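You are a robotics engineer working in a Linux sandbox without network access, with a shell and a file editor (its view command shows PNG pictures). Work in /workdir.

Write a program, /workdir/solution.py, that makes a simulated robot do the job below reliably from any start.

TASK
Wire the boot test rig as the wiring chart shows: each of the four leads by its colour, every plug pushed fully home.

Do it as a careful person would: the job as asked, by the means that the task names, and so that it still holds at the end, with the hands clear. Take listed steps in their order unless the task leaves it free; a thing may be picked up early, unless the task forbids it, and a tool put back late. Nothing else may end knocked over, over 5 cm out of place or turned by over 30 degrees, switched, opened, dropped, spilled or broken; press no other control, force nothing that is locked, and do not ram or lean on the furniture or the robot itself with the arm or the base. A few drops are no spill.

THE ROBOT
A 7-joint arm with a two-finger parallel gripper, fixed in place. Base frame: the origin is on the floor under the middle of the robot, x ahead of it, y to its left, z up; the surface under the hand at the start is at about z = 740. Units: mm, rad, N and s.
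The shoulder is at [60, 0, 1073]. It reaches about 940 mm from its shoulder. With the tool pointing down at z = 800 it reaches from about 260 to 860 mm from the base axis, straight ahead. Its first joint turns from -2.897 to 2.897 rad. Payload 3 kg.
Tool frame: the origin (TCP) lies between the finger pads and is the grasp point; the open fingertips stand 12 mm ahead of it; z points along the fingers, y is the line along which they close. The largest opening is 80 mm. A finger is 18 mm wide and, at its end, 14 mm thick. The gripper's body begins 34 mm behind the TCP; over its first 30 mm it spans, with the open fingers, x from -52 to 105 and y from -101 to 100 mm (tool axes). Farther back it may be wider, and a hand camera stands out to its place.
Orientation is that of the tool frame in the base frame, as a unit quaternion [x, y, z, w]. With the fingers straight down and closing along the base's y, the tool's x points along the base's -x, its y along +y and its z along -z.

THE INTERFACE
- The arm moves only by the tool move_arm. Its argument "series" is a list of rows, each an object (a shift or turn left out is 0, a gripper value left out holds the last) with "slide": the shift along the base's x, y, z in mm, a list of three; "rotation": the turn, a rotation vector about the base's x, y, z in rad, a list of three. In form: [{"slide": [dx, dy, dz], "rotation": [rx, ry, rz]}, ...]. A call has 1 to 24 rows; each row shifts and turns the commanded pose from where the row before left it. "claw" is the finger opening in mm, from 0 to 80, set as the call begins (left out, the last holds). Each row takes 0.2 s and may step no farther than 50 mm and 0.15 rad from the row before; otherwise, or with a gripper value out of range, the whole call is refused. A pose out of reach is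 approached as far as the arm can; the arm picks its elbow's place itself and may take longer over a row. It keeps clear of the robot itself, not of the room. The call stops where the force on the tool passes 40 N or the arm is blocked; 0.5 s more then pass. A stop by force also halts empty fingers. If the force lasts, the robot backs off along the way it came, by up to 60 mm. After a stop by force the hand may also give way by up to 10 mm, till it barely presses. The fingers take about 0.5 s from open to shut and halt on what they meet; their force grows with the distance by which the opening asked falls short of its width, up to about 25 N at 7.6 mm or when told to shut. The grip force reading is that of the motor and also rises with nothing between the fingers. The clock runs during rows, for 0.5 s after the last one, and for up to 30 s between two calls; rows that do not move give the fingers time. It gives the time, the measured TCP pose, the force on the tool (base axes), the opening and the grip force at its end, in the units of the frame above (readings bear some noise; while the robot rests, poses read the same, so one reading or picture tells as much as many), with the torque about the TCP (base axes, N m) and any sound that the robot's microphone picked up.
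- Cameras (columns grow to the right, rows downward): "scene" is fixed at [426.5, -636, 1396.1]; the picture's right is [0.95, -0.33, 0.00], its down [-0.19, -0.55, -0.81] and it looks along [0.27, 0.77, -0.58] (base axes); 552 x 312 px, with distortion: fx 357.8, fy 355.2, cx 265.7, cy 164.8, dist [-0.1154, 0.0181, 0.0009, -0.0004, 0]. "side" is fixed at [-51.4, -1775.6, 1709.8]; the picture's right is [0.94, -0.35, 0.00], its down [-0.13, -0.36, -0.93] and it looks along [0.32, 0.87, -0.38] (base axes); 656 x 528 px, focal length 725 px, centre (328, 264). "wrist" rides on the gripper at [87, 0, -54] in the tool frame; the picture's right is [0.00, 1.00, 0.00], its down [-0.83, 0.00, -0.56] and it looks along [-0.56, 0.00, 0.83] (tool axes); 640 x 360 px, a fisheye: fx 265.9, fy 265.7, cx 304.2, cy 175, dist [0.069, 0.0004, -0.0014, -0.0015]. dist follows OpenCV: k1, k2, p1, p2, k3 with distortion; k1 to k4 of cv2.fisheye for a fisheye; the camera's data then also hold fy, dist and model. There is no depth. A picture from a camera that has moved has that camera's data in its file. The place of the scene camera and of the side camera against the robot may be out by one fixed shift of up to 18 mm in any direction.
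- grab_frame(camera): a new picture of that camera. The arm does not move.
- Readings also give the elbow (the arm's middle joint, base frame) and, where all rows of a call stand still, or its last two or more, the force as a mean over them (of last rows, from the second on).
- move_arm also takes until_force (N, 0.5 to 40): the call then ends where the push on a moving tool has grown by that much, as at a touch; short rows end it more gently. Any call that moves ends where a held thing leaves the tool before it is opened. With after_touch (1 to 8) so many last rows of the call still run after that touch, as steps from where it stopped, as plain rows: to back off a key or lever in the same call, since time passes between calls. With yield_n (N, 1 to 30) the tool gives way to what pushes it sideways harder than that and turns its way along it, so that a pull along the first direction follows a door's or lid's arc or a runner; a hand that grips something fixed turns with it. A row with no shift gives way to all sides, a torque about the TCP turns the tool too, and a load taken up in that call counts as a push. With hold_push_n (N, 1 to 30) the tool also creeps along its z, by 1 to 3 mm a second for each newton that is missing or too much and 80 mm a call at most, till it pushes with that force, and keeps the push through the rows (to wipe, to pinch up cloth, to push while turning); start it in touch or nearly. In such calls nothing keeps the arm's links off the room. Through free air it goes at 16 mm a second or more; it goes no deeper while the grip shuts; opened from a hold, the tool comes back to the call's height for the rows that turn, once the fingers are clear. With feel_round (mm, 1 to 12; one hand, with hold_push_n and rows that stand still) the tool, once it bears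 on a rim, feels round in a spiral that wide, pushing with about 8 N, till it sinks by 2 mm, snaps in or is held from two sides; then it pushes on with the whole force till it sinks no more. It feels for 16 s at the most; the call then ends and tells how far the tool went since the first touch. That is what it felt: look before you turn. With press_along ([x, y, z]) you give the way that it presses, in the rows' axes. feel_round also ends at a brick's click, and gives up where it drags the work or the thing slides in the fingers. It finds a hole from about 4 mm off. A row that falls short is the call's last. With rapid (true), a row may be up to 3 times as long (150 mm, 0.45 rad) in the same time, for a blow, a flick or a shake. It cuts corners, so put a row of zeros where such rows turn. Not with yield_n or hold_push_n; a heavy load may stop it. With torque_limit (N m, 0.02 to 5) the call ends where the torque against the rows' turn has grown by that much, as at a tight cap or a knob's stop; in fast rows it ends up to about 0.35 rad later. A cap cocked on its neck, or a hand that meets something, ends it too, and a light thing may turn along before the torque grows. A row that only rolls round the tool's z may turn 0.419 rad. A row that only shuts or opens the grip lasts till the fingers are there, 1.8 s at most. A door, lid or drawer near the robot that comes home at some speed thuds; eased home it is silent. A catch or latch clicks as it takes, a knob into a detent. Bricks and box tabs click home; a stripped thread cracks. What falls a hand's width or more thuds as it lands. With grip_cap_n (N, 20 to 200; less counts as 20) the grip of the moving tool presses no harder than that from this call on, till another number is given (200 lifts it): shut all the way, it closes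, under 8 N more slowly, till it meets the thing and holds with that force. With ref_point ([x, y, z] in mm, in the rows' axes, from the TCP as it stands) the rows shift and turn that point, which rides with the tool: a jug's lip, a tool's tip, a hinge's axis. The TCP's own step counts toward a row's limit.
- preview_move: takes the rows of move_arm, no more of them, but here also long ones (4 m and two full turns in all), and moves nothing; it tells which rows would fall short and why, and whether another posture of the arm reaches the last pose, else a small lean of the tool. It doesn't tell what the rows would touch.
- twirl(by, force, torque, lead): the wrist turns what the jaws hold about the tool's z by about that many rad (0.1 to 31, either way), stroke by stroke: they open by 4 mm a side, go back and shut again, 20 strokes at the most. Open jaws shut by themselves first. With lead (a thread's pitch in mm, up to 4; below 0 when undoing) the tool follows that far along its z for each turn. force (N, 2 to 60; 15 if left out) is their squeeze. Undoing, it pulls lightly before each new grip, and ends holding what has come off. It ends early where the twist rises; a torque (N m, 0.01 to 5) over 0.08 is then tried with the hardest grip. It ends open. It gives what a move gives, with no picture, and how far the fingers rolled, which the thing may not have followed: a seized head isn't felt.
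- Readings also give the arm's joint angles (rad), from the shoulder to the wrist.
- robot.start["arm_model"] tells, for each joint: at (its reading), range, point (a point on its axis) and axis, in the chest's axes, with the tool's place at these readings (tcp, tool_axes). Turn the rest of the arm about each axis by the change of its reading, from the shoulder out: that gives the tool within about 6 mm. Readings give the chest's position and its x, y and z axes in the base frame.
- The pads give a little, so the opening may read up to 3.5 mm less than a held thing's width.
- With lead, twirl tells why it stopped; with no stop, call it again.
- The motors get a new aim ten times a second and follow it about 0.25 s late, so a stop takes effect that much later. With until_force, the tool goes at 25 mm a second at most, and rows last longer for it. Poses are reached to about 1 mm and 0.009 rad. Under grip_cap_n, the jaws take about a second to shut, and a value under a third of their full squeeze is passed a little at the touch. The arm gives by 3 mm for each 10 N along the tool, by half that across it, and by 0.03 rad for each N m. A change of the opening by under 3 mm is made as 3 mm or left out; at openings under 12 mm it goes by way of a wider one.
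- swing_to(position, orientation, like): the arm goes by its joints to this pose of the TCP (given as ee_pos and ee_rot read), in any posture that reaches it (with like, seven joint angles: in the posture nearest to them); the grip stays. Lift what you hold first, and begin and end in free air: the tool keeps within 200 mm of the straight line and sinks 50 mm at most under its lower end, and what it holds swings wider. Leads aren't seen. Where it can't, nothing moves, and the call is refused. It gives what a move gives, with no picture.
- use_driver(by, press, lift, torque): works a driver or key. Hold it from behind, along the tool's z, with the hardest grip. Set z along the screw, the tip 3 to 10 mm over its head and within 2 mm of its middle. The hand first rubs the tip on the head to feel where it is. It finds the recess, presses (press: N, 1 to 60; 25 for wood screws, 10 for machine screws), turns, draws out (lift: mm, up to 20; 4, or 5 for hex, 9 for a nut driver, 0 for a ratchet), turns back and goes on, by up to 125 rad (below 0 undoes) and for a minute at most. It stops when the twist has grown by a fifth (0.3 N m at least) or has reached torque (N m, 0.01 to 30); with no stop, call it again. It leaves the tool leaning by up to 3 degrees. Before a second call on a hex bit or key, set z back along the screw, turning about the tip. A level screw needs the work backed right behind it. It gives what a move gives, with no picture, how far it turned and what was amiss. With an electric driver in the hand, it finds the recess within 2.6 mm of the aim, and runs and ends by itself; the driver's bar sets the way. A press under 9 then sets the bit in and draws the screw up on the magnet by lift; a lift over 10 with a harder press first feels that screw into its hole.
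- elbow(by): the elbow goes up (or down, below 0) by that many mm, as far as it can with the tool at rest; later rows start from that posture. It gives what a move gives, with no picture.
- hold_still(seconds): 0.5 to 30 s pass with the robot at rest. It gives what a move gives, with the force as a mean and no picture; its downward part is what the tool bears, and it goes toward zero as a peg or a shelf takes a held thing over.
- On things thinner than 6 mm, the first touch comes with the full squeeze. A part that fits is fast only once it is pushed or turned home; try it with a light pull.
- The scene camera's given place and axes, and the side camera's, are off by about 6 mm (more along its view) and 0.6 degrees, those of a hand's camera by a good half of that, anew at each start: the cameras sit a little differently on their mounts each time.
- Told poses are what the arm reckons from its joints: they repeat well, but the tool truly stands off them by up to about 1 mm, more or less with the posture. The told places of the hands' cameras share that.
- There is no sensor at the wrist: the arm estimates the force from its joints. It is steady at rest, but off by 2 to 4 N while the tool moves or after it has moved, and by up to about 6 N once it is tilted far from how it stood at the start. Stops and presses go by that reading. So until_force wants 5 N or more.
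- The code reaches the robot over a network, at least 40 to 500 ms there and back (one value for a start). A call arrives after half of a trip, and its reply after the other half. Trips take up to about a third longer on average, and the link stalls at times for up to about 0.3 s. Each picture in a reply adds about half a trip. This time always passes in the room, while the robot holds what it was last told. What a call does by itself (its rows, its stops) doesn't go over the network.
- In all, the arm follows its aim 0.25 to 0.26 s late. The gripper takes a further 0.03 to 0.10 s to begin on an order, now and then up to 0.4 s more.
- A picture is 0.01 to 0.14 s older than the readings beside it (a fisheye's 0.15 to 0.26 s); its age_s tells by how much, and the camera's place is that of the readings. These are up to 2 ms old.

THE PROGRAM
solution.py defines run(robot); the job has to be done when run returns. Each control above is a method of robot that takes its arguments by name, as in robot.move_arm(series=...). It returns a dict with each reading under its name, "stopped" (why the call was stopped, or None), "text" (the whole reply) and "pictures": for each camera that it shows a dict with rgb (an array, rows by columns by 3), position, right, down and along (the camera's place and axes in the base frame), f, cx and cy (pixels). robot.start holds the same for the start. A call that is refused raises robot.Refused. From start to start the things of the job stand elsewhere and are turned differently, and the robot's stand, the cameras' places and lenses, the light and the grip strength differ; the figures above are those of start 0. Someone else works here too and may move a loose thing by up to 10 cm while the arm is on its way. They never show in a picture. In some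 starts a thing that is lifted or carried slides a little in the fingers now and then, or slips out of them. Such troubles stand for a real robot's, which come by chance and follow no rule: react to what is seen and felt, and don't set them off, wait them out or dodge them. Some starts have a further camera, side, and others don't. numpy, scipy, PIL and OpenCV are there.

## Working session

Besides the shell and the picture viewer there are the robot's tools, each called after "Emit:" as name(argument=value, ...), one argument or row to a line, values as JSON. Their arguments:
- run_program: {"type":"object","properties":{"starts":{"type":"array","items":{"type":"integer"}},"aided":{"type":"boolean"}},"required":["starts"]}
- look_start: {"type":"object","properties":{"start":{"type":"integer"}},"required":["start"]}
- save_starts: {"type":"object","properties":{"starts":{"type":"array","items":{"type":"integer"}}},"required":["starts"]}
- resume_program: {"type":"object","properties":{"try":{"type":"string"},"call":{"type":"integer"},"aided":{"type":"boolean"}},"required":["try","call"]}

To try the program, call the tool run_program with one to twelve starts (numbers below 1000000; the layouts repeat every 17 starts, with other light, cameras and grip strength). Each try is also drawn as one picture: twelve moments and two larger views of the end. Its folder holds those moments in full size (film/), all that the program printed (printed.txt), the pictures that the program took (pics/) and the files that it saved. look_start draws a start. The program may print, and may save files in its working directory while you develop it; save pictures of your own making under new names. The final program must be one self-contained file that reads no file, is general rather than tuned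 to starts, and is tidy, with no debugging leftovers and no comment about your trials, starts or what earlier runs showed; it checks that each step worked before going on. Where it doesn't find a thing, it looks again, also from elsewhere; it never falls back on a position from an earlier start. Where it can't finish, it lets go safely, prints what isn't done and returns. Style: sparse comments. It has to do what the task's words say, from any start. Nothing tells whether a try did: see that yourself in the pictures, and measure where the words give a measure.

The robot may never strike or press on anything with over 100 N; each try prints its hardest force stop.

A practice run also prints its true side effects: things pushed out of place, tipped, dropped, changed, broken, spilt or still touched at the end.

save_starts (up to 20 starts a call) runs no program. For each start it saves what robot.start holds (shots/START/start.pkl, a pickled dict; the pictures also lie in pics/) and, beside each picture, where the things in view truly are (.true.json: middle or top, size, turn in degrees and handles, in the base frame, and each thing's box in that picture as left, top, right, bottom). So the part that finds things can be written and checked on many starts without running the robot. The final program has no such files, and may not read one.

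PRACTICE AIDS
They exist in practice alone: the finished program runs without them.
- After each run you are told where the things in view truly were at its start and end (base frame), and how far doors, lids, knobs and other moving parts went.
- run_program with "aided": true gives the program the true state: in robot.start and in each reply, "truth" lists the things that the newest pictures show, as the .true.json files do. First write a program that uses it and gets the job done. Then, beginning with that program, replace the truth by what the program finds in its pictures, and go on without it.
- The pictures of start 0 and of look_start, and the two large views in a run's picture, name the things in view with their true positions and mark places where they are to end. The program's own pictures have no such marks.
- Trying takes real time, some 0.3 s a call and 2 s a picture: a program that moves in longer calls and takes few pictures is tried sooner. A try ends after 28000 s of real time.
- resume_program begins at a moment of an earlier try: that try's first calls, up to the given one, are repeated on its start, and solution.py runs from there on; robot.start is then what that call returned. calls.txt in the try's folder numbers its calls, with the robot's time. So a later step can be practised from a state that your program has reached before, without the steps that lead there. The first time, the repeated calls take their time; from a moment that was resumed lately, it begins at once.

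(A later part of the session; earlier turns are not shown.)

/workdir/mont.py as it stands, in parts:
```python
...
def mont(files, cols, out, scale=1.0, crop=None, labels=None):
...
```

View /workdir/v/a.png

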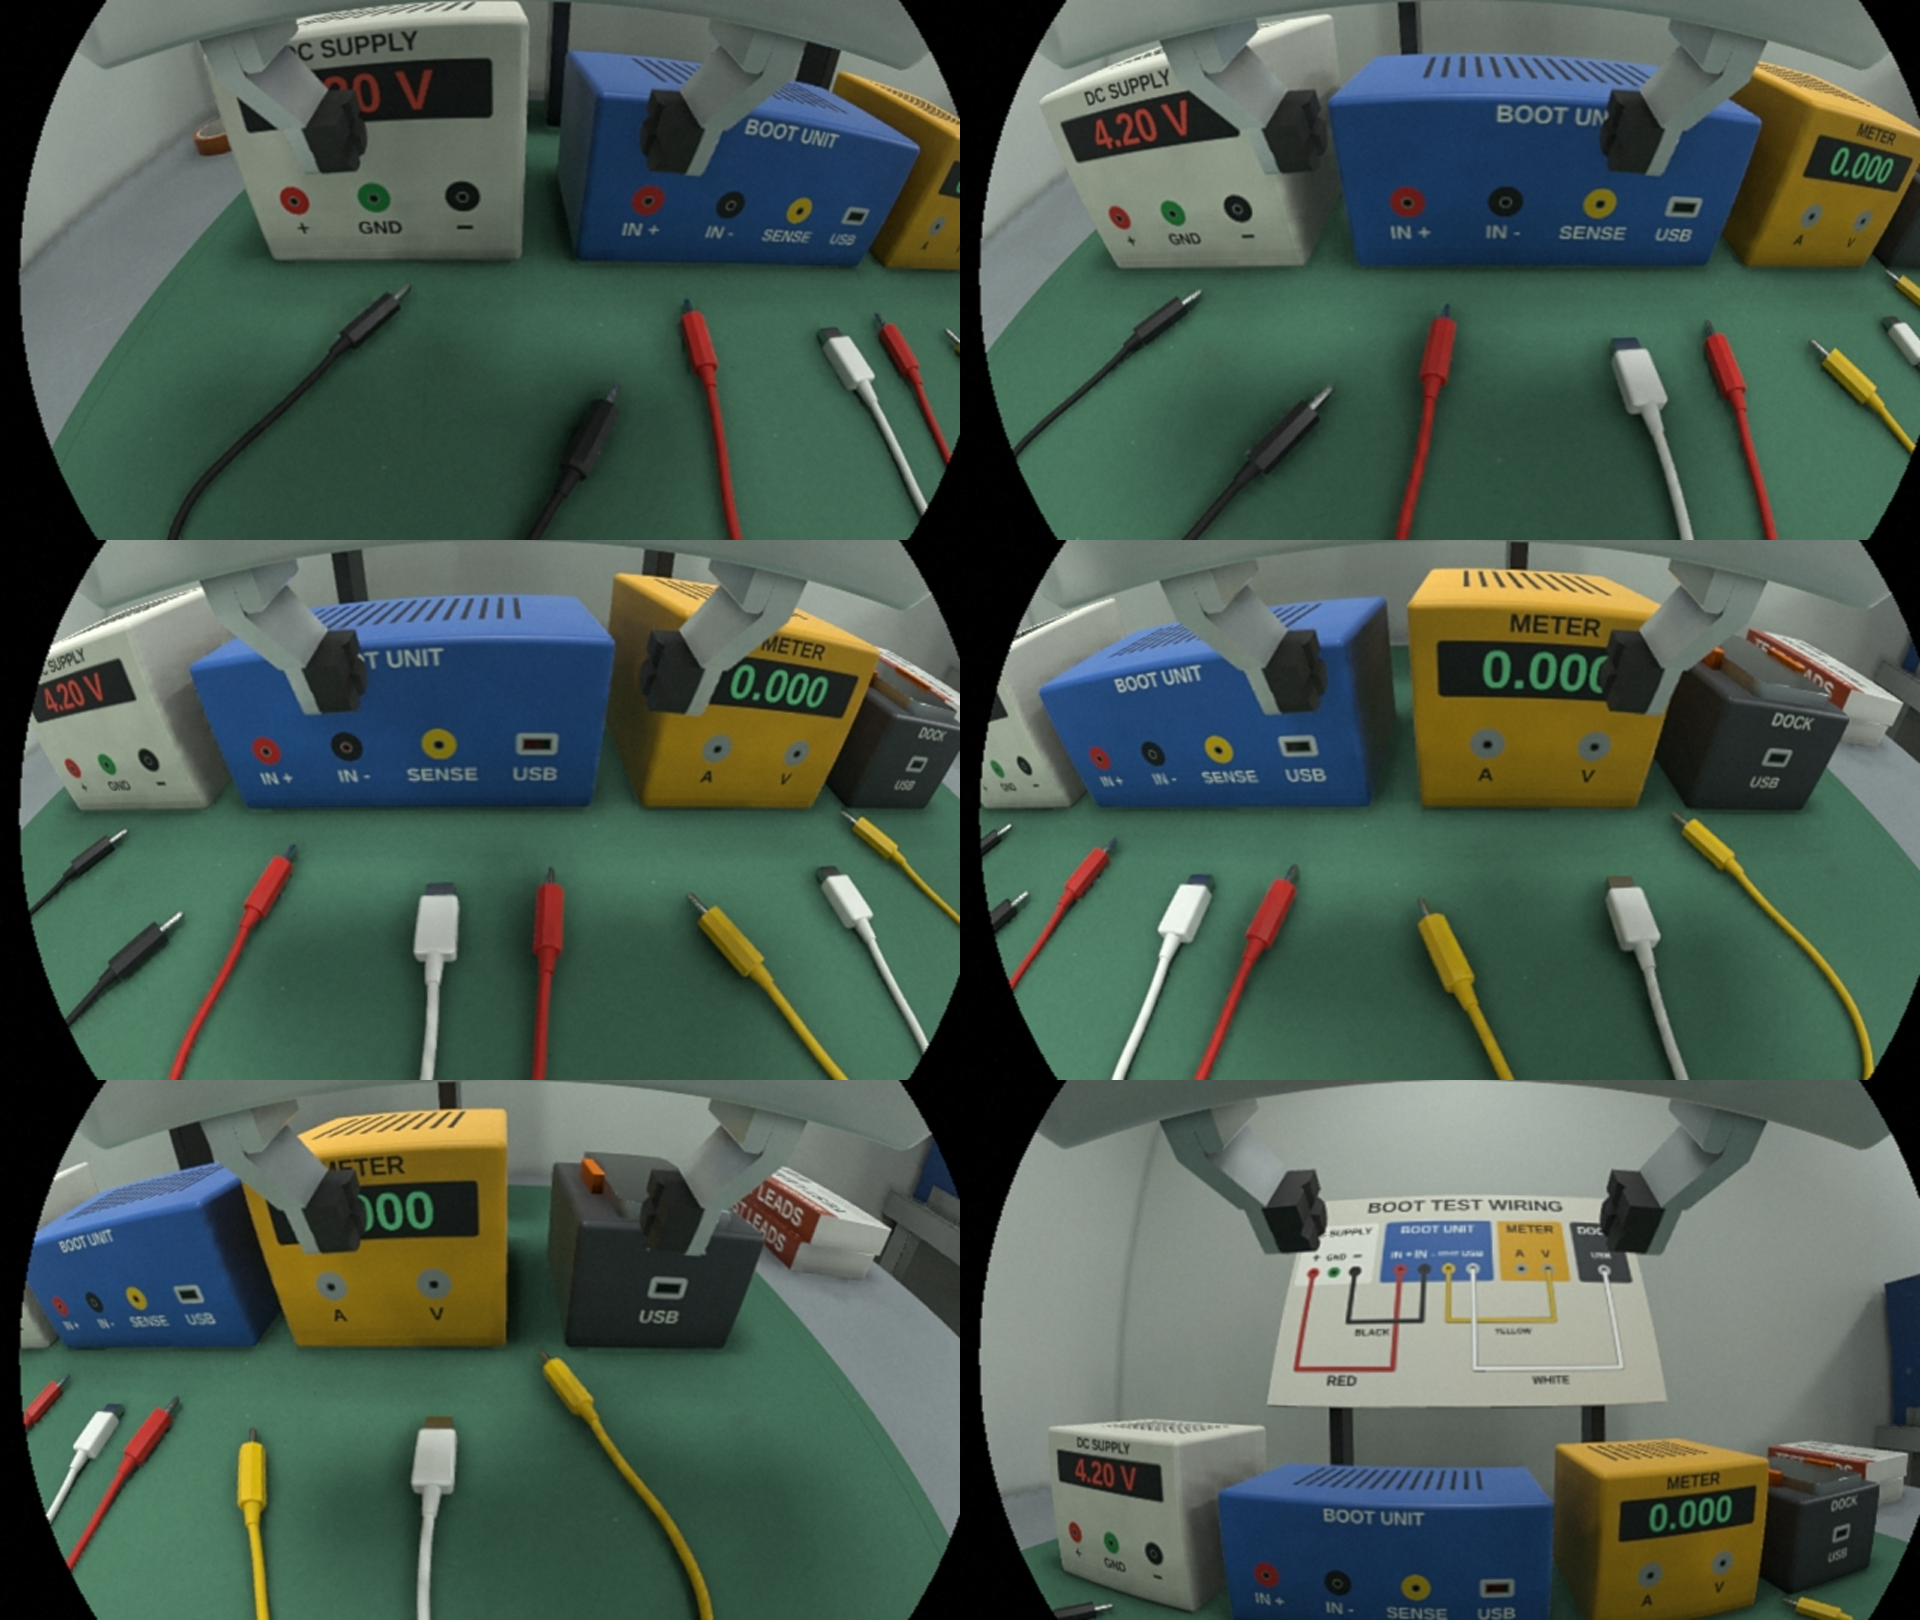

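View /workdir/v/b.png

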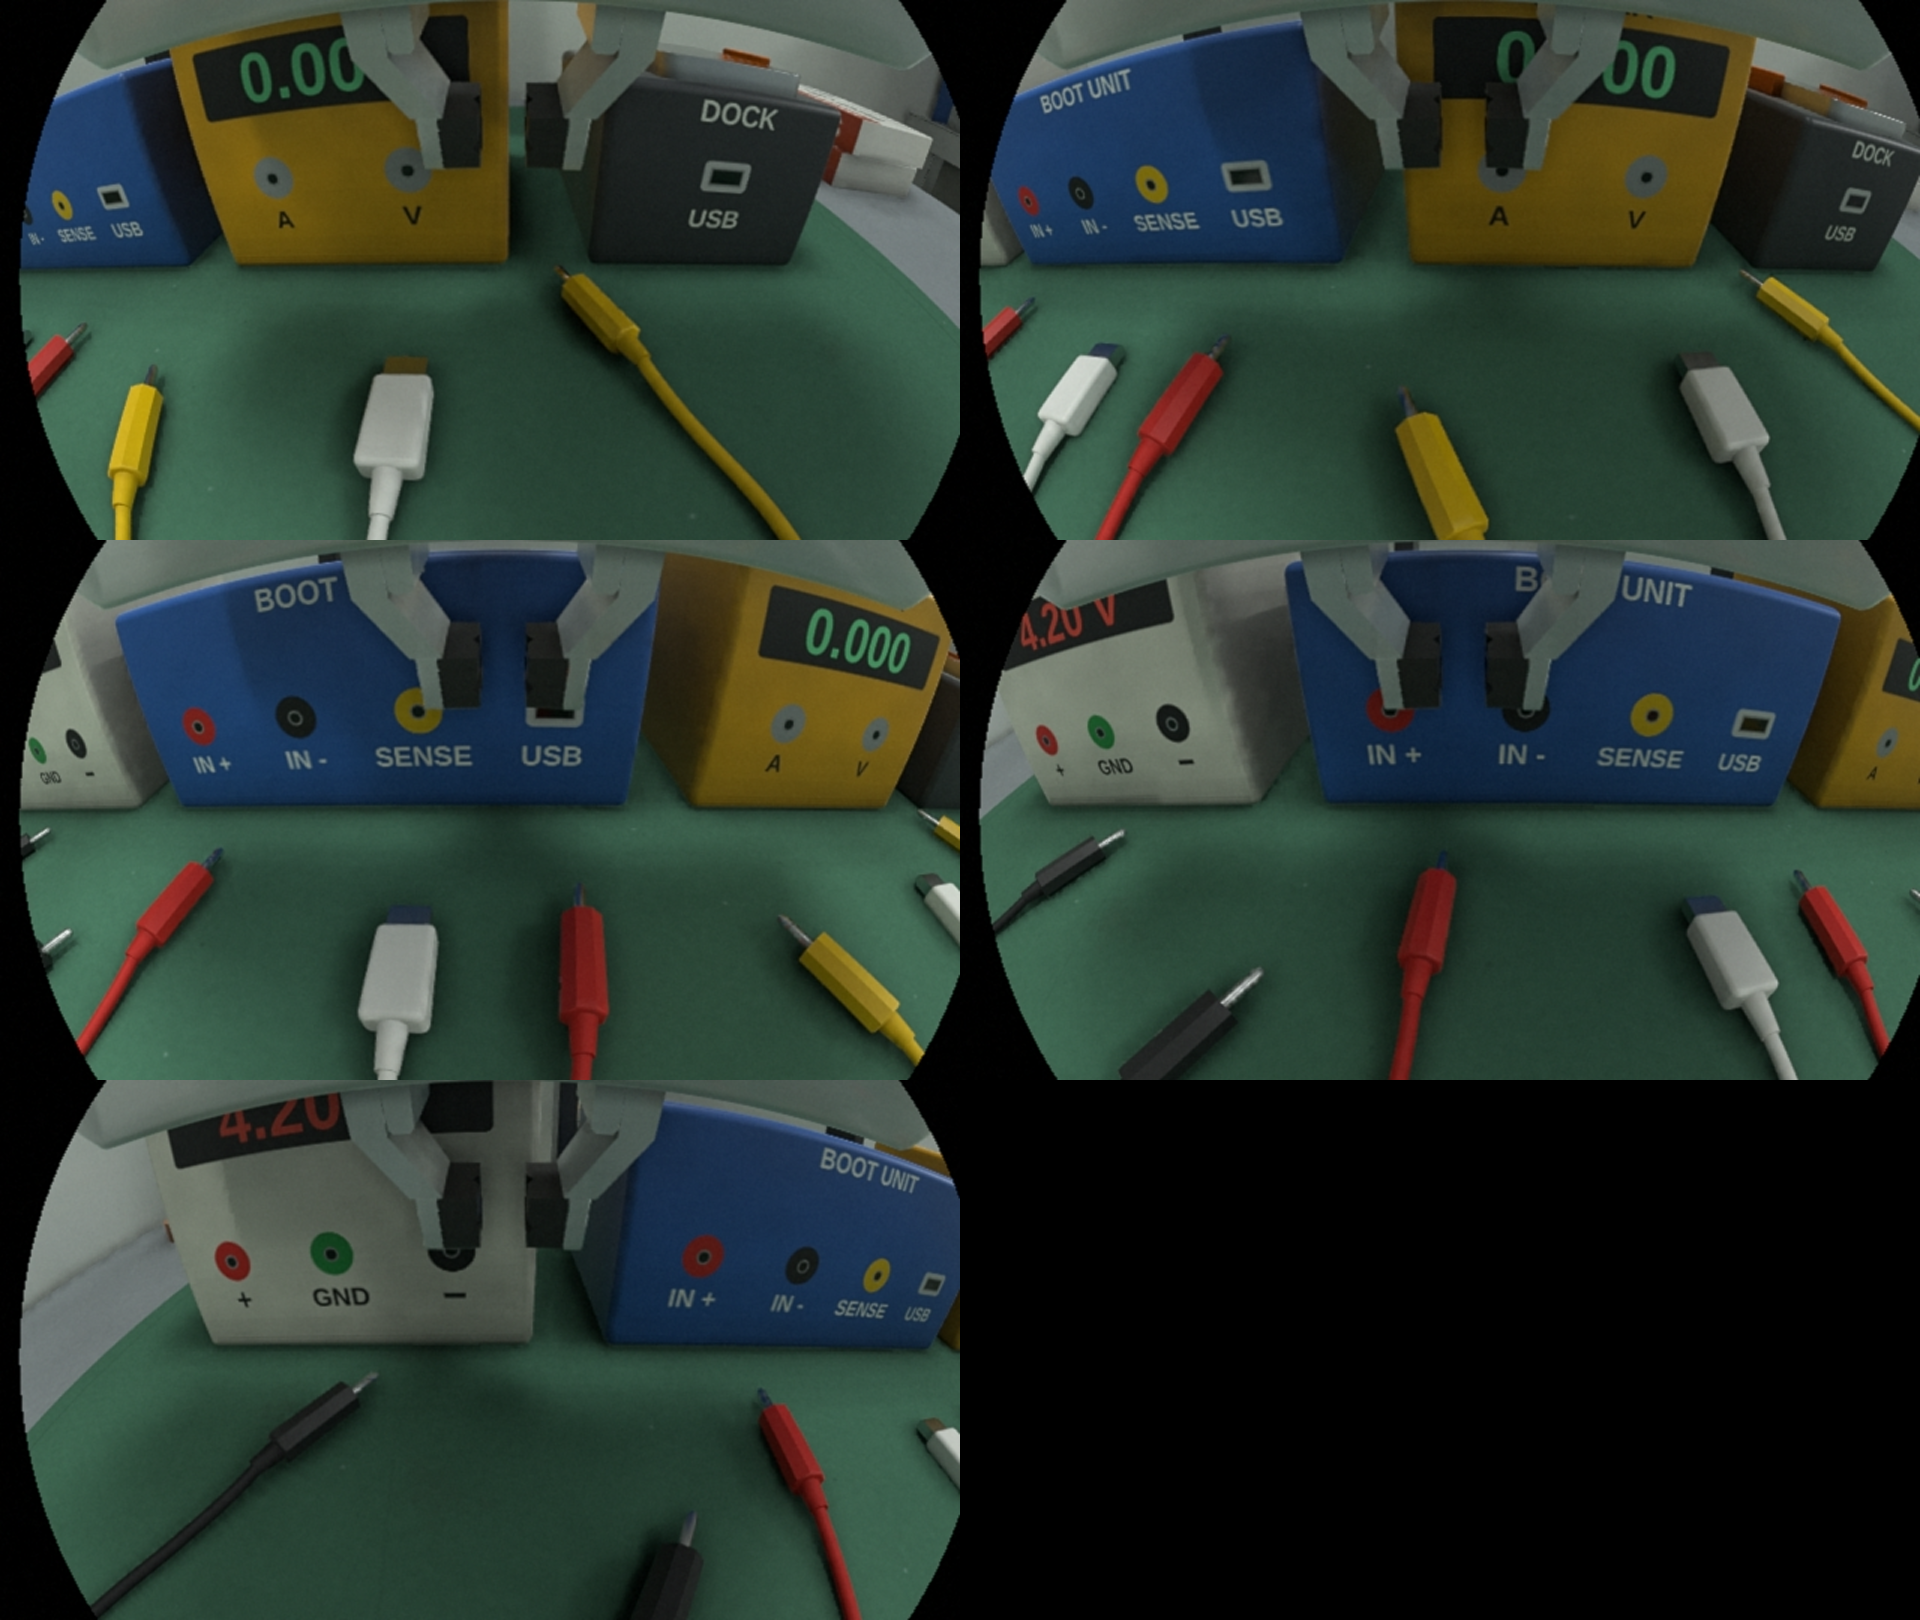

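```bash
cd /workdir; cat > geo.py <<'E'
import numpy as np, cv2, json
def load(path):
    c=json.load(open(path.replace('.png','.json')))
    c['rgb']=cv2.imread(path)[:,:,::-1].copy()
    return c
class Cam:
    def __init__(s,c):
        s.p=np.array(c['position'],float)
        R=np.array([c['right'],c['down'],c['along']],float).T
        u,_,v=np.linalg.svd(R); s.R=u@v
        s.f=c['f']; s.fy=c.get('fy',s.f); s.cx=c['cx']; s.cy=c['cy']; s.k=np.array(c.get('dist',[0]*5),float); s.model=c.get('model','radial'); s.im=c['rgb']
    def proj(s,P):
        q=(np.asarray(P,float)-s.p)@s.R
        if s.model=='fisheye':
            r=np.hypot(q[...,0],q[...,1]); t=np.arctan2(r,q[...,2]); t2=t*t
            d=t*(1+t2*(s.k[0]+t2*(s.k[1]+t2*(s.k[2]+t2*s.k[3]))))/np.maximum(r,1e-9)
            return np.stack([s.cx+s.f*d*q[...,0],s.cy+s.fy*d*q[...,1]],-1)
        x=q[...,0]/q[...,2];y=q[...,1]/q[...,2];r2=x*x+y*y
        d=1+s.k[0]*r2+s.k[1]*r2*r2
        return np.stack([s.cx+s.f*(x*d+2*s.k[2]*x*y+s.k[3]*(r2+2*x*x)),s.cy+s.fy*(y*d+s.k[2]*(r2+2*y*y)+2*s.k[3]*x*y)],-1)
    def ray(s,uv):
        uv=np.asarray(uv,float); x=(uv[...,0]-s.cx)/s.f; y=(uv[...,1]-s.cy)/s.fy
        d=np.hypot(x,y); t=d.copy()
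        for _ in range(8):
            t2=t*t; t=d/(1+t2*(s.k[0]+t2*(s.k[1]+t2*(s.k[2]+t2*s.k[3]))))
        k=np.sin(t)/np.maximum(d,1e-9)
        return np.stack([x*k,y*k,np.cos(t)],-1)@s.R.T
    def rect(s,o,a,b,w,h):
        P=np.array(o,float)+np.arange(w)[None,:,None]*np.array(a,float)+np.arange(h)[:,None,None]*np.array(b,float)
        uv=s.proj(P).astype(np.float32)
        return cv2.remap(s.im,uv[...,0],uv[...,1],cv2.INTER_CUBIC)
def tri(rays):
    A=np.zeros((3,3));b=np.zeros(3)
    for p,d in rays:
        M=np.eye(3)-np.outer(d,d);A+=M;b+=M@p
    return np.linalg.solve(A,b)
E
cat > t1.py <<'E'
from geo import *; from mont import *
import glob
fs=sorted(glob.glob('runs/003_start4/pics/*wrist.png'))
C=[Cam(load(f)) for f in fs]
def px(i,x,y): # montage coords
    x=x%960;y=y%540
    return C[i].p,C[i].ray([639-((x+.5)/1.5-.5),359-((y+.5)/1.5-.5)])
S={'S+':[(1,294,201),(2,1119,217),(10,233,1261),(9,1046,740)],
'GND':[(1,374,197),(2,1172,213),(10,331,1253),(9,1101,732)],
'S-':[(1,462,196),(2,1237,208),(9,1172,722),(3,149,761)],
'IN+':[(1,648,201),(2,1407,202),(3,265,751),(8,198,726),(10,703,1256)],
'IN-':[(1,730,205),(2,1505,202),(3,346,746),(8,295,717),(10,802,1265)],
'SEN':[(1,799,211),(2,1600,203),(3,438,744),(4,1218,749),(8,418,711),(9,1652,715),(7,1151,185)],
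'USB':[(2,1683,207),(3,536,744),(4,1297,746),(7,1247,176),(9,1753,724)],
'A':[(3,717,748),(4,1487,744),(5,331,1286),(6,273,178),(8,788,723)],
'V':[(3,797,753),(4,1594,746),(5,434,1284),(7,1646,177),(6,407,170)],
'DK':[(4,1776,757),(5,667,1288),(6,726,177),(7,1855,201)]}
for k,v in S.items():
    P=tri([px(*a) for a in v]); print(k,P.round(1))
ims=[]
for i in [1,2,3,4,5]:
    ims.append(C[i].rect([751,530,880],[0,-1/2.8,0],[0,0,-1/2.8],1800,420)[:,:,::-1])
mont(ims[:4],1,'v/a.png')
E
python3 t1.py
```

```text
S+ [733.4 509.5 781.5]
GND [733.2 464.2 781.6]
S- [733.2 419.1 781.1]
IN+ [731.7 325.6 781.7]
IN- [731.9 277.6 781.7]
SEN [731.6 229.4 781.6]
USB [731.6 181.5 781.2]
A [731.   85.4 782. ]
V [730.4  31.7 782.3]
DK [731.4 -86.4 781.9]
```

```bash
cd /workdir; cat >> t1.py <<'E'
ims=[]
for i in [1,2,3,4,5]:
    ims.append(C[i].rect([731.5,560,880],[0,-1/2.6,0],[0,0,-1/2.6],1900,380)[:,:,::-1])
mont([ims[0],ims[1],ims[2],ims[3],ims[4]],1,'v/a.png')
ims=[]
for i in [8,9,10]:
    ims.append(C[i].rect([740,480,747],[0,-1/5,0],[-1/5,0,0],1900,750)[:,:,::-1])
mont(ims[:2],1,'v/b.png')
E
python3 t1.py >/dev/null
```

```text
(no output)
```

View /workdir/v/a.png

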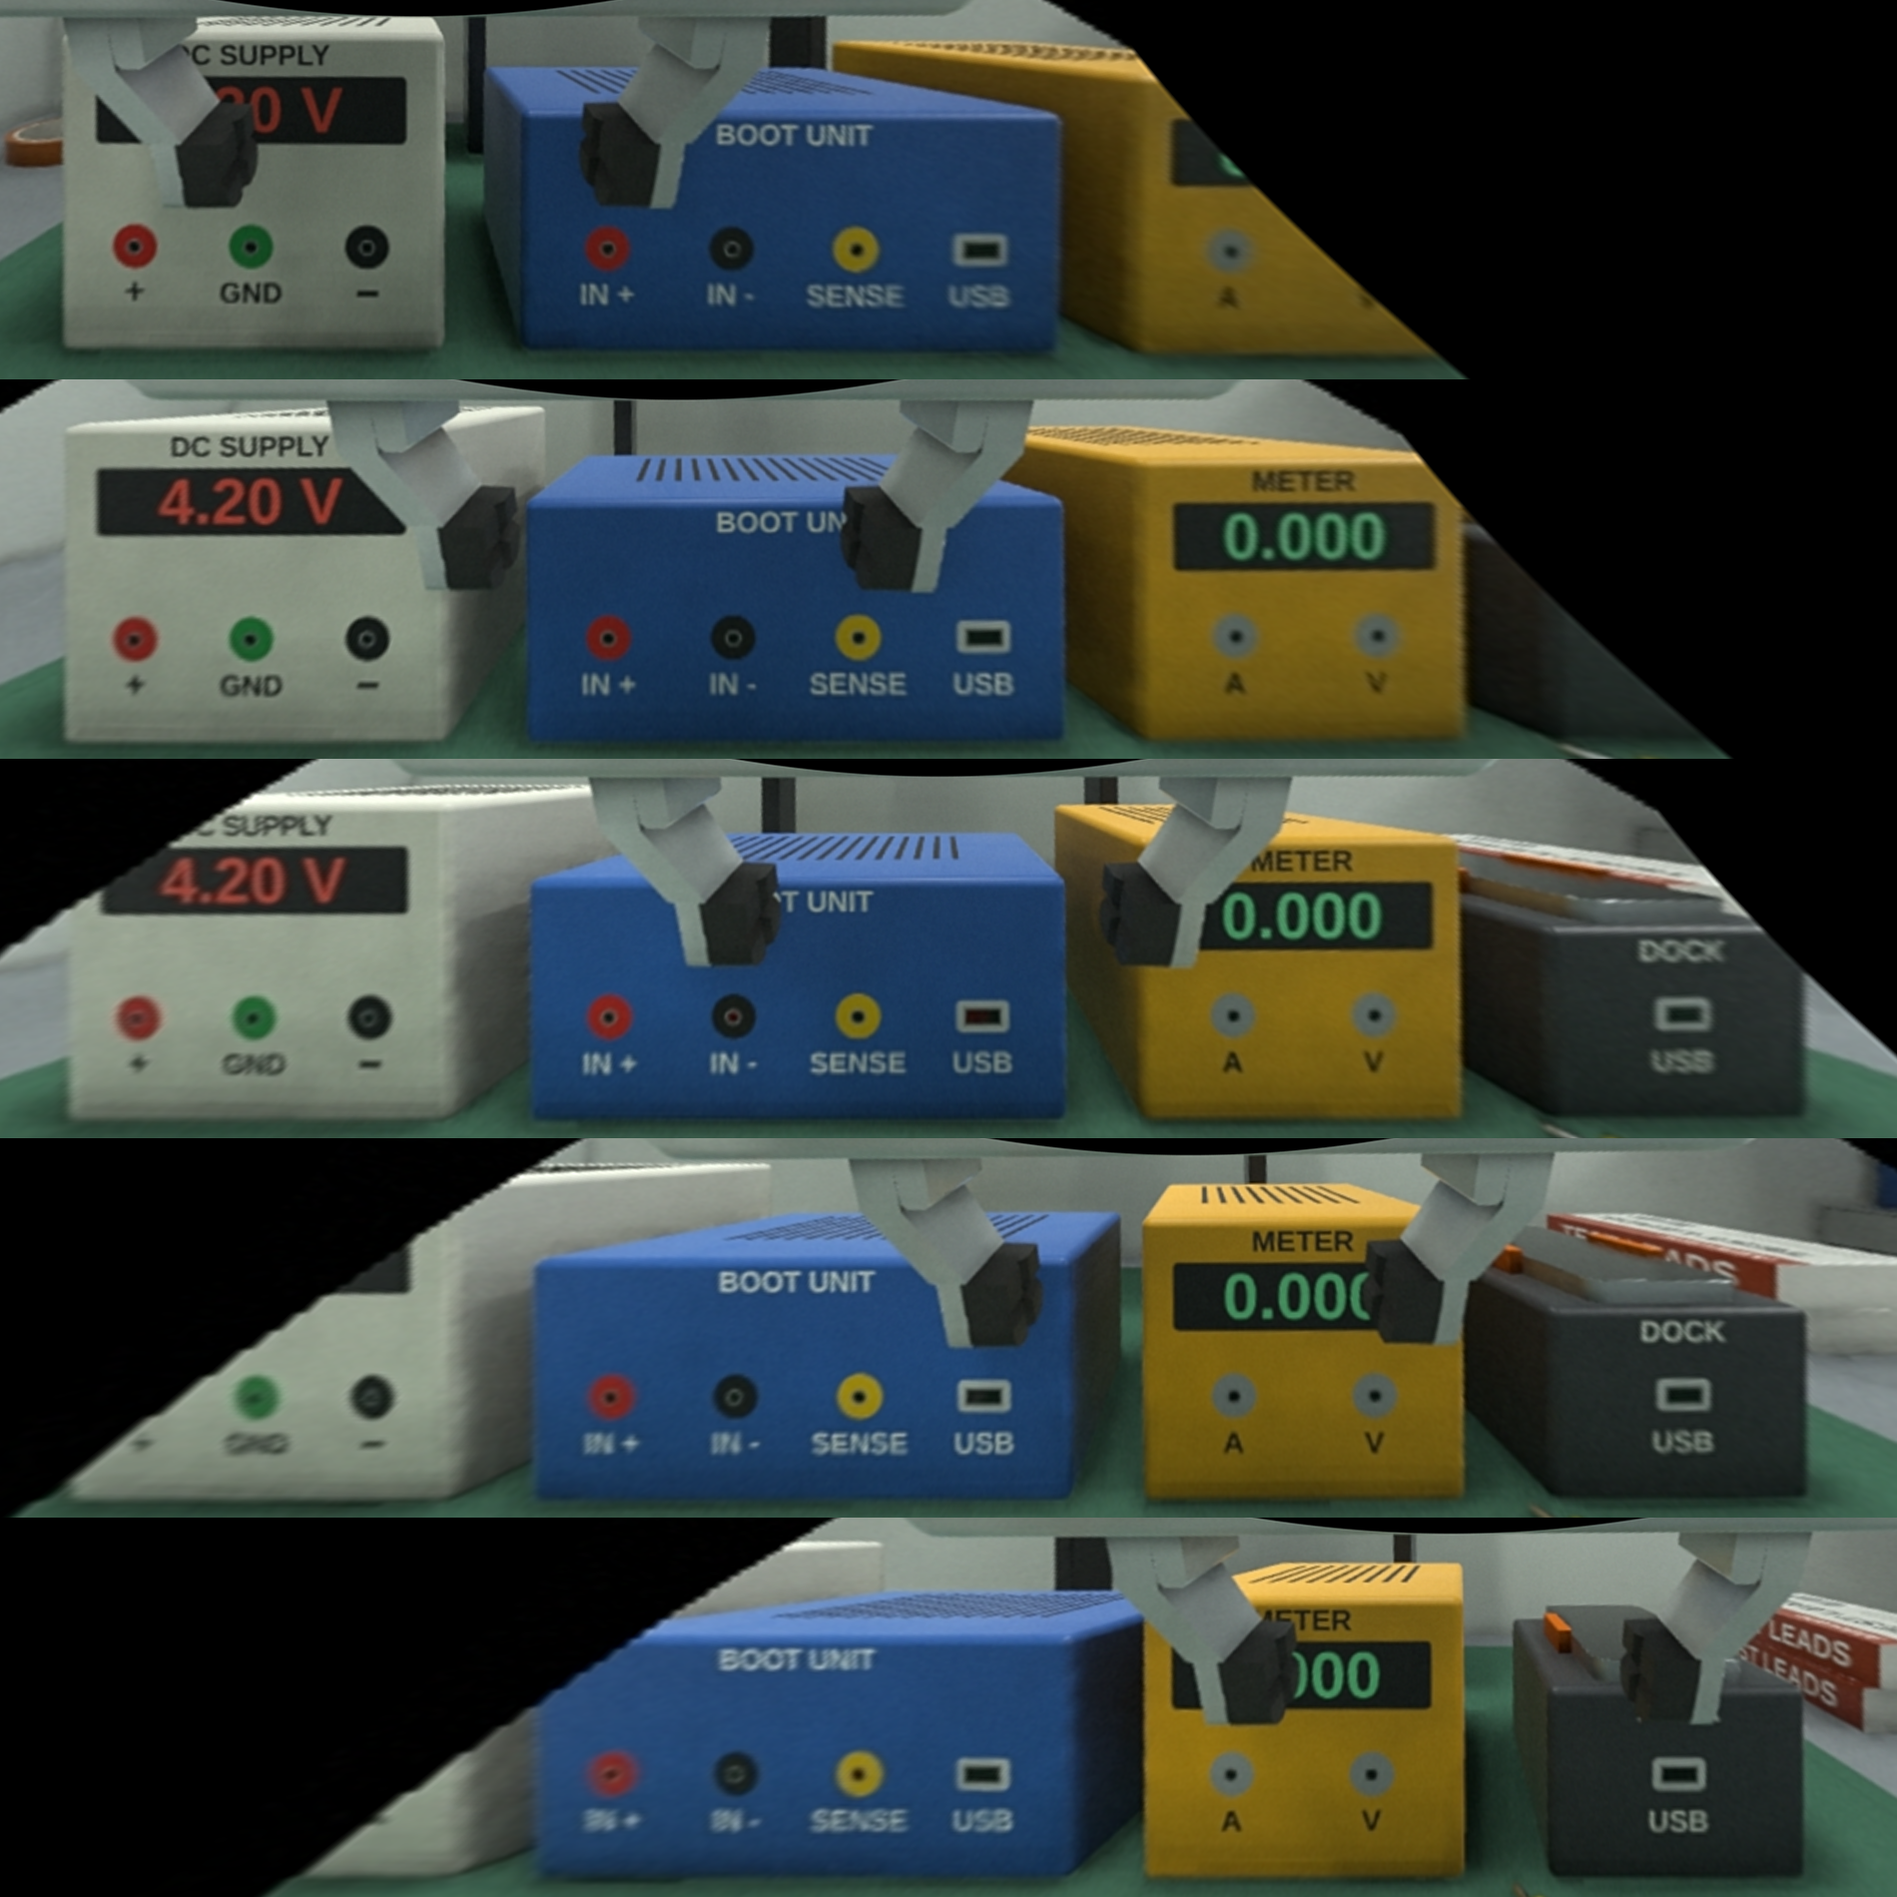

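View /workdir/v/b.png

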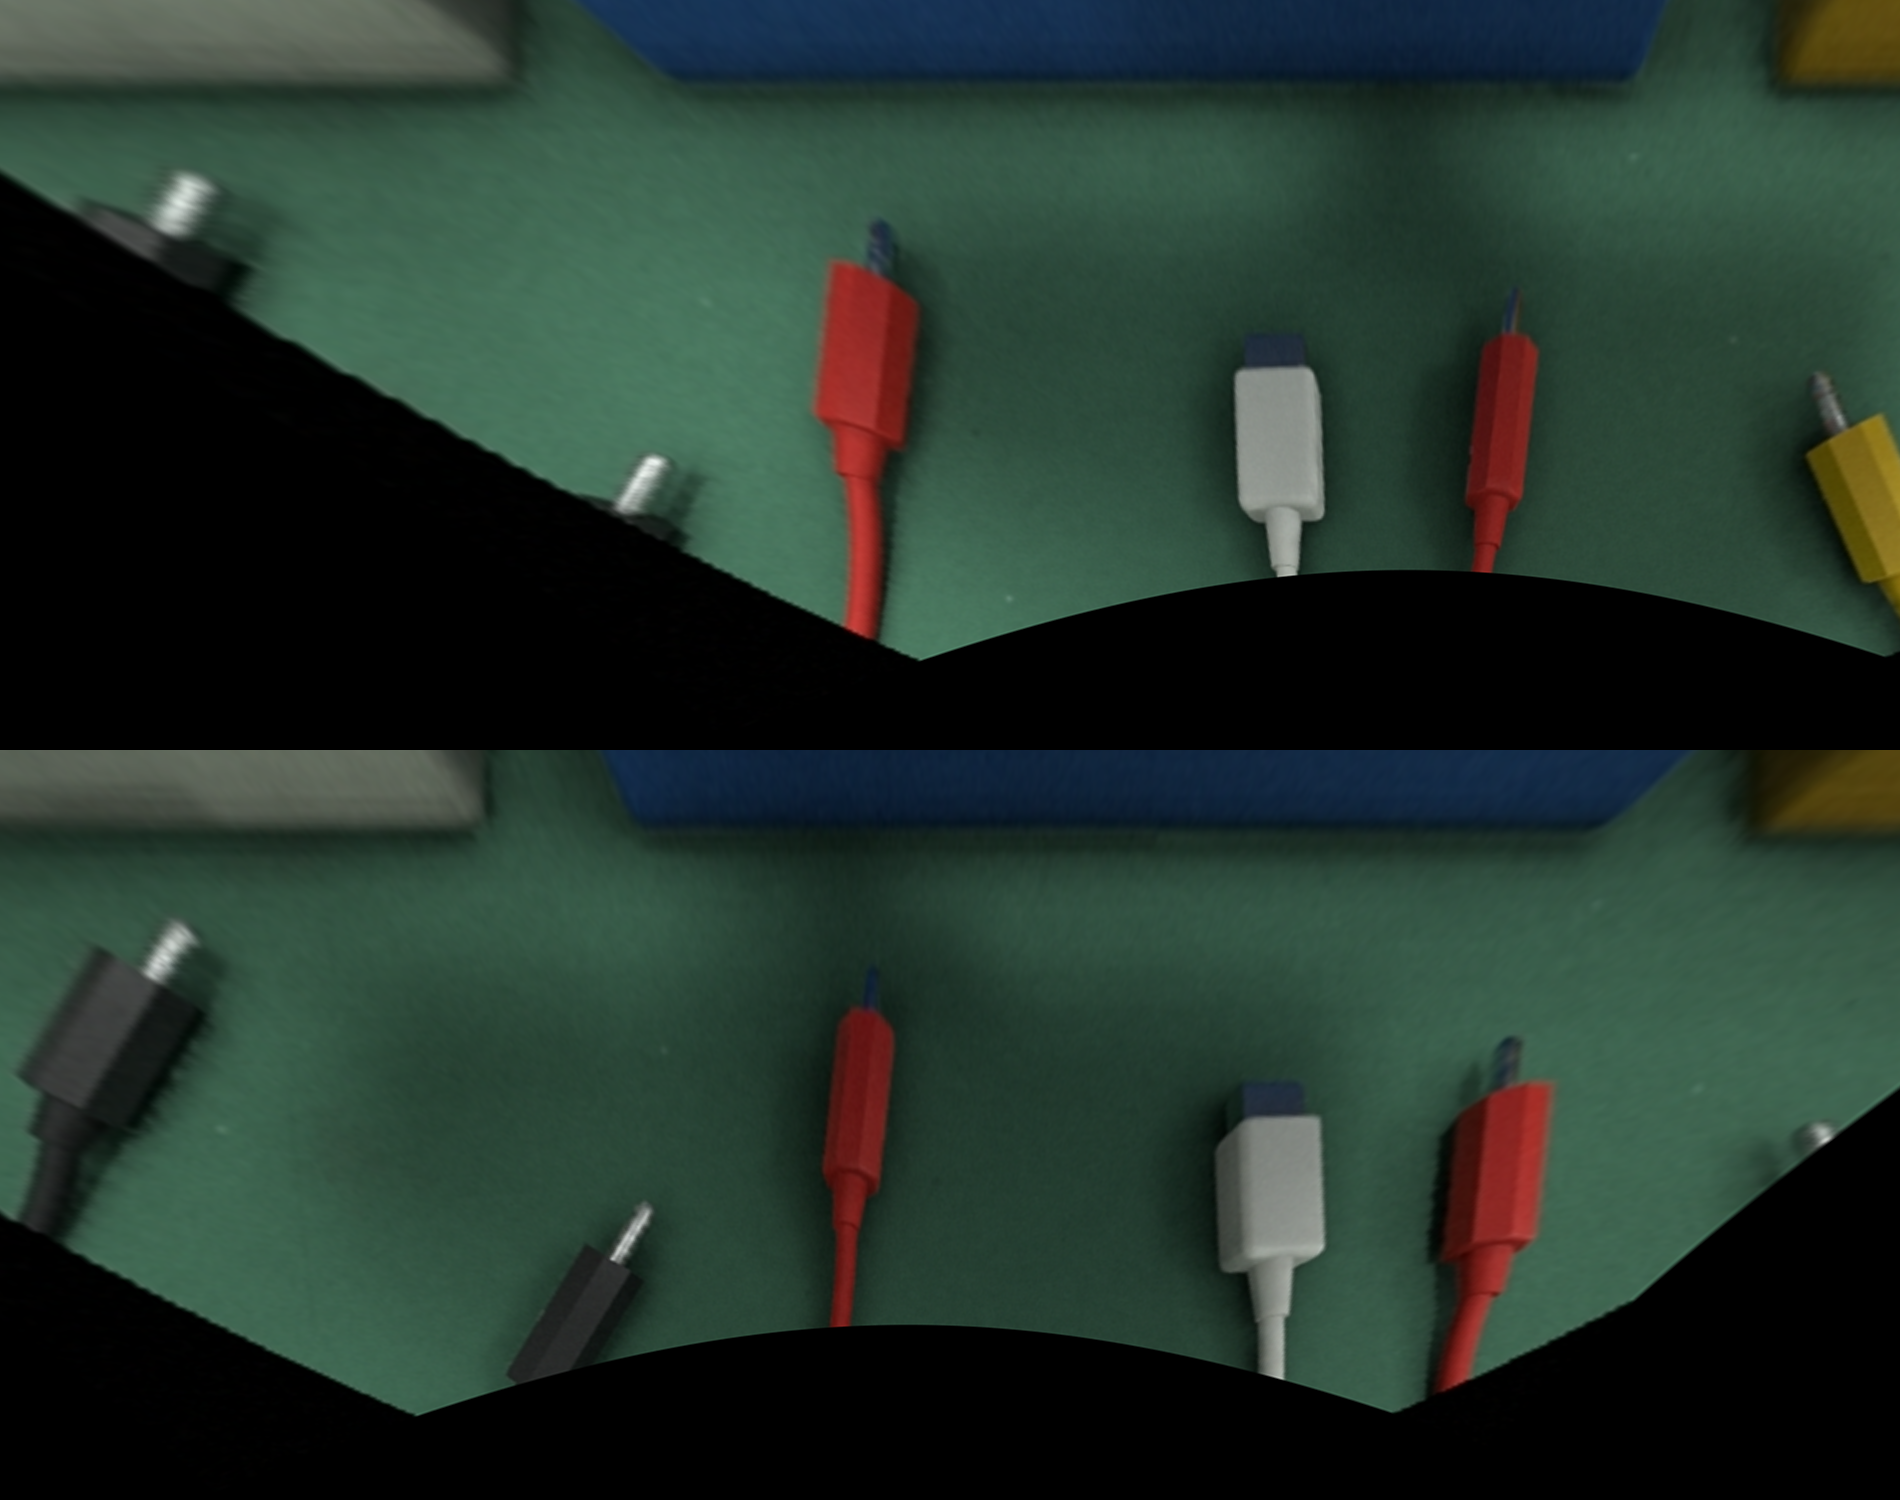

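```bash
cd /workdir; cat > solution.py <<'E'
import numpy as np, cv2, pickle, time
from scipy.spatial.transform import Rotation as Rot

def tool_R(yaw, pitch):
    return (Rot.from_euler('z', yaw) * Rot.from_euler('y', -pitch)).as_matrix() @ np.diag([-1.,1,-1])

def run(robot):
    last=[robot.start]; log=[]
    def go(p,R,**kw):
        p0=np.array(last[0]['ee_pos']); R0=Rot.from_quat(last[0]['ee_rot']).as_matrix()
        d=np.array(p)-p0; r=Rot.from_matrix(R@R0.T).as_rotvec()
        n=int(max(1,np.ceil(np.linalg.norm(d)/40),np.ceil(np.linalg.norm(r)/0.12)))
        rows=[{'slide':list(d/n),'rotation':list(r/n)}]*n
        last[0]=robot.move_arm(series=rows,**kw)
        print('GO',p,last[0]['ee_pos'],last[0]['stopped'],list(last[0]['pictures']))
    def snap(c='wrist'):
        r=robot.grab_frame(camera=c)
        log.append((c,r['pictures'][c],last[0]['ee_pos'],last[0]['ee_rot']))
    sc=robot.start['pictures']['scene']
    c=np.array(sc['position']); print(c, sc['along'])
    for dz in (-150,):
      for yaw in (0,np.pi/2):
        p=c+np.array([60,290,-230])
        go(p,tool_R(yaw,0),claw=11)
        snap('scene'); snap('wrist')
    go(p,tool_R(0,0),claw=11)
    # level with the camera's line of sight
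    d=p+np.array([0,0,40])-c; d/=np.linalg.norm(d)
    y=d; x=np.cross(y,[0,0,-1.]); x/=np.linalg.norm(x); z=np.cross(x,y)
    go(p,np.array([x,y,z]).T)
    snap('scene');snap('wrist')
    go(p,np.array([-y,x,z]).T)
    snap('scene');snap('wrist')
    go(p,np.array([-y,x,z]).T,claw=30)
    snap('scene');snap('wrist')
    pickle.dump(log,open('log.pkl','wb'))
E
```

```text
(no output)
```

Emit:
run_program(
  starts=[0],
)

```text
start 0: the program ran to its end; ended at 18 s after 16 calls; force stops 0; side effects: none; picture: runs/004_start0/film.png
truly, at the start (base frame, mm): red lead middle [618.0, 177.0, 744.0]; red plug middle [727.0, 216.0, 747.0], turned -104.0 degrees; red plug middle [695.0, 90.0, 747.0], turned -104.0 degrees; black lead middle [644.0, 306.0, 744.0]; black plug middle [720.0, 383.0, 747.0], turned -75.0 degrees; black plug middle [748.0, 277.0, 747.0], turned -75.0 degrees; yellow lead middle [708.0, -152.0, 744.0]; yellow plug middle [838.0, -121.0, 747.0], turned -119.0 degrees; yellow plug middle [765.0, -249.0, 747.0], turned -119.0 degrees; white lead middle [570.0, 2.0, 744.0]; white plug middle [619.0, 135.0, 747.0], turned -65.0 degrees; white plug middle [705.0, -45.0, 746.0], turned -65.0 degrees
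truly, at the end (base frame, mm): red lead middle [618.0, 177.0, 744.0]; red plug middle [727.0, 216.0, 747.0], turned -104.0 degrees; red plug middle [695.0, 90.0, 747.0], turned -104.0 degrees; black lead middle [644.0, 306.0, 744.0]; black plug middle [720.0, 383.0, 747.0], turned -75.0 degrees; black plug middle [748.0, 277.0, 747.0], turned -75.0 degrees; yellow lead middle [708.0, -152.0, 744.0]; yellow plug middle [765.0, -249.0, 747.0], turned -119.0 degrees; white lead middle [570.0, 2.0, 744.0]; white plug middle [619.0, 135.0, 747.0], turned -65.0 degrees; white plug middle [705.0, -45.0, 746.0], turned -65.0 degrees
[ 426.5 -636.  1396.1] [ 0.265   0.7695 -0.5811]
GO [ 486.5 -346.  1166.1] [487.1, -346.1, 1166.2] None []
GO [ 486.5 -346.  1166.1] [486.9, -345.8, 1166.2] None []
GO [ 486.5 -346.  1166.1] [486.8, -346.2, 1165.5] None []
GO [ 486.5 -346.  1166.1] [486.3, -346.3, 1166.9] None []
GO [ 486.5 -346.  1166.1] [486.3, -345.9, 1164.5] None []
GO [ 486.5 -346.  1166.1] [486.2, -345.8, 1166.4] None []
```

```bash
cd /workdir; ls runs/004_start0; cat > t2.py <<'E'
from geo import *; from mont import *
import pickle
from scipy.spatial.transform import Rotation as Rot
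L=pickle.load(open('runs/004_start0/log.pkl','rb'))
ims=[]
for i,ax in [(4,0),(6,1)]:
    c,p,pos,q=L[i]; R=Rot.from_quat(q).as_matrix(); C=Cam(p)
    s=1/3.
    o=np.array(pos)+R[:,ax]*-130+R[:,2]*-170
    im=np.ascontiguousarray(C.rect(o,R[:,ax]*s,R[:,2]*s,780,600)[:,:,::-1])
    for x in range(-120,130,20):
        cv2.line(im,(int((x+130)*3),0),(int((x+130)*3),600),(0,255,255) if x==0 else (0,120,120),1); cv2.putText(im,str(x),(int((x+130)*3),595),0,.4,(0,0,255))
    for z in range(-160,30,20):
        cv2.line(im,(0,int((z+170)*3)),(780,int((z+170)*3)),(0,255,255) if z==0 else (0,120,120),1); cv2.putText(im,str(z),(0,int((z+170)*3)),0,.4,(0,0,255))
    ims.append(im)
mont(ims,2,'v/a.png')
E
python3 t2.py
```

```text
calls.txt
film
film.png
log.pkl
pics
printed.txt
solution.py
```

View /workdir/v/a.png

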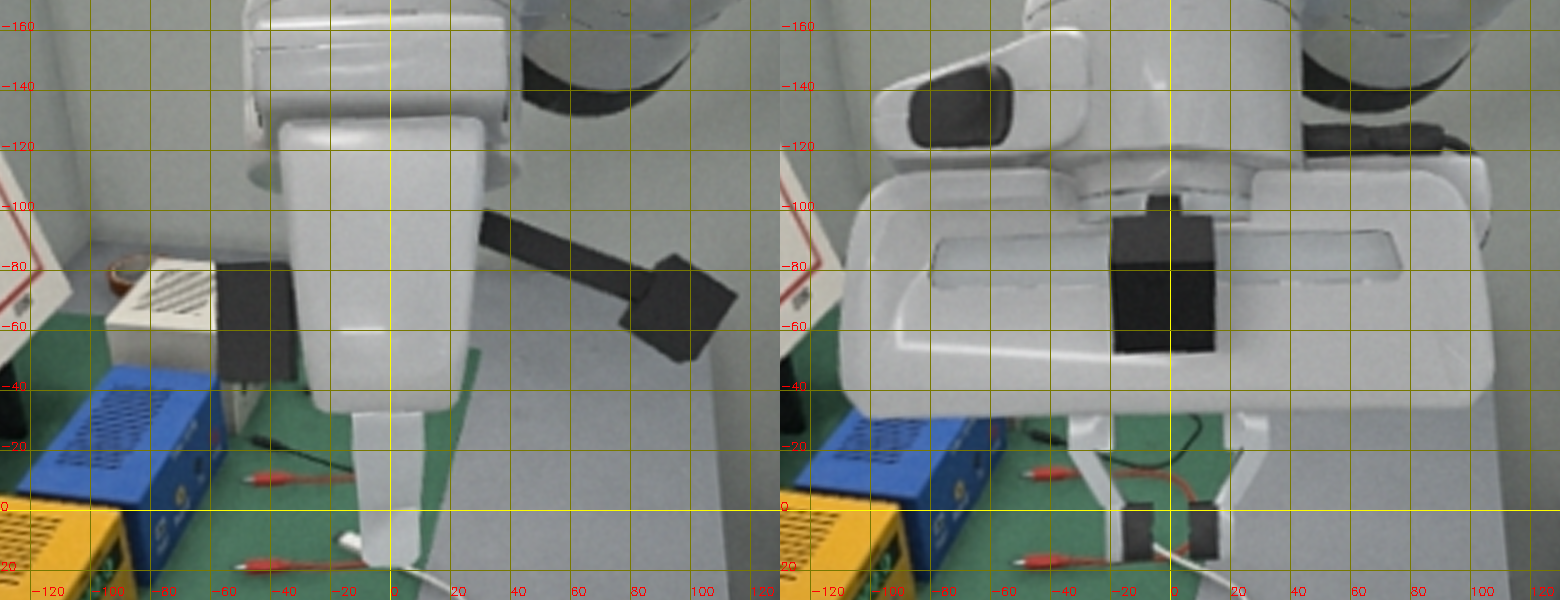

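```bash
cd /workdir; cat > exp_base.py <<'E'
import numpy as np, cv2, pickle, time
from scipy.spatial.transform import Rotation as Rot

def tool_R(yaw, pitch):
    return (Rot.from_euler('z', yaw) * Rot.from_euler('y', -pitch)).as_matrix() @ np.diag([-1.,1,-1])
class X:
    def __init__(s,robot):
        s.r=robot; s.last=robot.start; s.log=[]; s.truth=robot.start.get('truth')
    @property
    def p(s): return np.array(s.last['ee_pos'])
    @property
    def R(s): return Rot.from_quat(s.last['ee_rot']).as_matrix()
    def rows(s,rows,tag='',**kw):
        s.last=l=s.r.move_arm(series=rows,**kw)
        extra=[x for x in l['text'].split('\n') if not x.startswith(('time','ee_','wrist_force','moment','gripper_','joint','elbow','chest'))]
        print(tag,'t',l['time'],l['ee_pos'],'F',l['wrist_force'],'M',l['moment'],'w',l['gripper_width'],l['gripper_force'],l['stopped'],extra)
        return l
    def go(s,p,R=None,step=40,**kw):
        d=np.array(p)-s.p; r=Rot.from_matrix(R@s.R.T).as_rotvec() if R is not None else np.zeros(3)
        n=int(max(1,np.ceil(np.linalg.norm(d)/step),np.ceil(np.linalg.norm(r)/0.12)))
        return s.rows([{'slide':list(d/n),'rotation':list(r/n)}]*n,'go %s'%np.round(p,1),**kw)
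    def by(s,d,n=1,**kw):
        return s.rows([{'slide':list(np.array(d,float)/n)}]*n,'by %s'%np.round(d,1),**kw)
    def snap(s,c='wrist',show=None):
        r=s.r.grab_frame(camera=c); s.truth=r.get('truth')
        s.log.append((c,r['pictures'][c],s.last['ee_pos'],s.last['ee_rot'],s.last['gripper_width'],s.truth))
        if show:
            for t in s.things(show): print('    snap',len(s.log)-1,t['centre'],t['yaw'],t.get('tilt'),t['foot_top_z'])
        pickle.dump(s.log,open('log.pkl','wb'))
    def things(s,name):
        t=s.truth['things'] if isinstance(s.truth,dict) else s.truth
        return [x for x in t if x['name']==name]
E
cat exp_base.py > solution.py; cat >> solution.py <<'E'
def run(robot):
    x=X(robot); th=np.radians(28)
    for name,near,sock in [('red plug',[670,310],[731.7,325.6,781.7]),('white plug',[649,226],[731.6,181.5,781.4])]:
        x.go([near[0]-20,near[1],830],tool_R(0,th),claw=30); x.snap()
        t=min(x.things(name),key=lambda t:np.linalg.norm(np.array(t['centre'][:2])-near))
        yaw=np.radians(t['yaw']+90); a=np.array([np.cos(yaw),np.sin(yaw),0]); c=np.array(t['centre'])
        g=c-a*7; g[2]=770
        x.go(g,tool_R(yaw,th)); x.snap(show=name)
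        x.by([0,0,-20],8,until_force=6)
        x.by([0,0,0.0]); x.snap(show=name)
        x.by([0,0,1.5])
        x.by([0,0,0],3,claw=0); x.snap(show=name)
        z0=x.p[2]; x.by([0,0,35],3); x.snap(show=name)
        s=np.array(sock); hz=z0-c[2]
        x.go(s+[-50,0,hz],tool_R(0,th)); x.snap(show=name)
        x.go(s+[-40,0,hz],tool_R(0,th)); x.snap(show=name); x.snap('scene')
        x.by([24,0,0],16,until_force=8); x.snap(show=name)
        x.by([12,0,0],12,until_force=20); x.snap(show=name)
        x.by([0,0,0],3,claw=24); x.snap(show=name)
        x.by([-10,0,30],2); x.snap(show=name)
        x.by([-30,0,30],2); x.snap(show=name)
E
```

```text
(no output)
```

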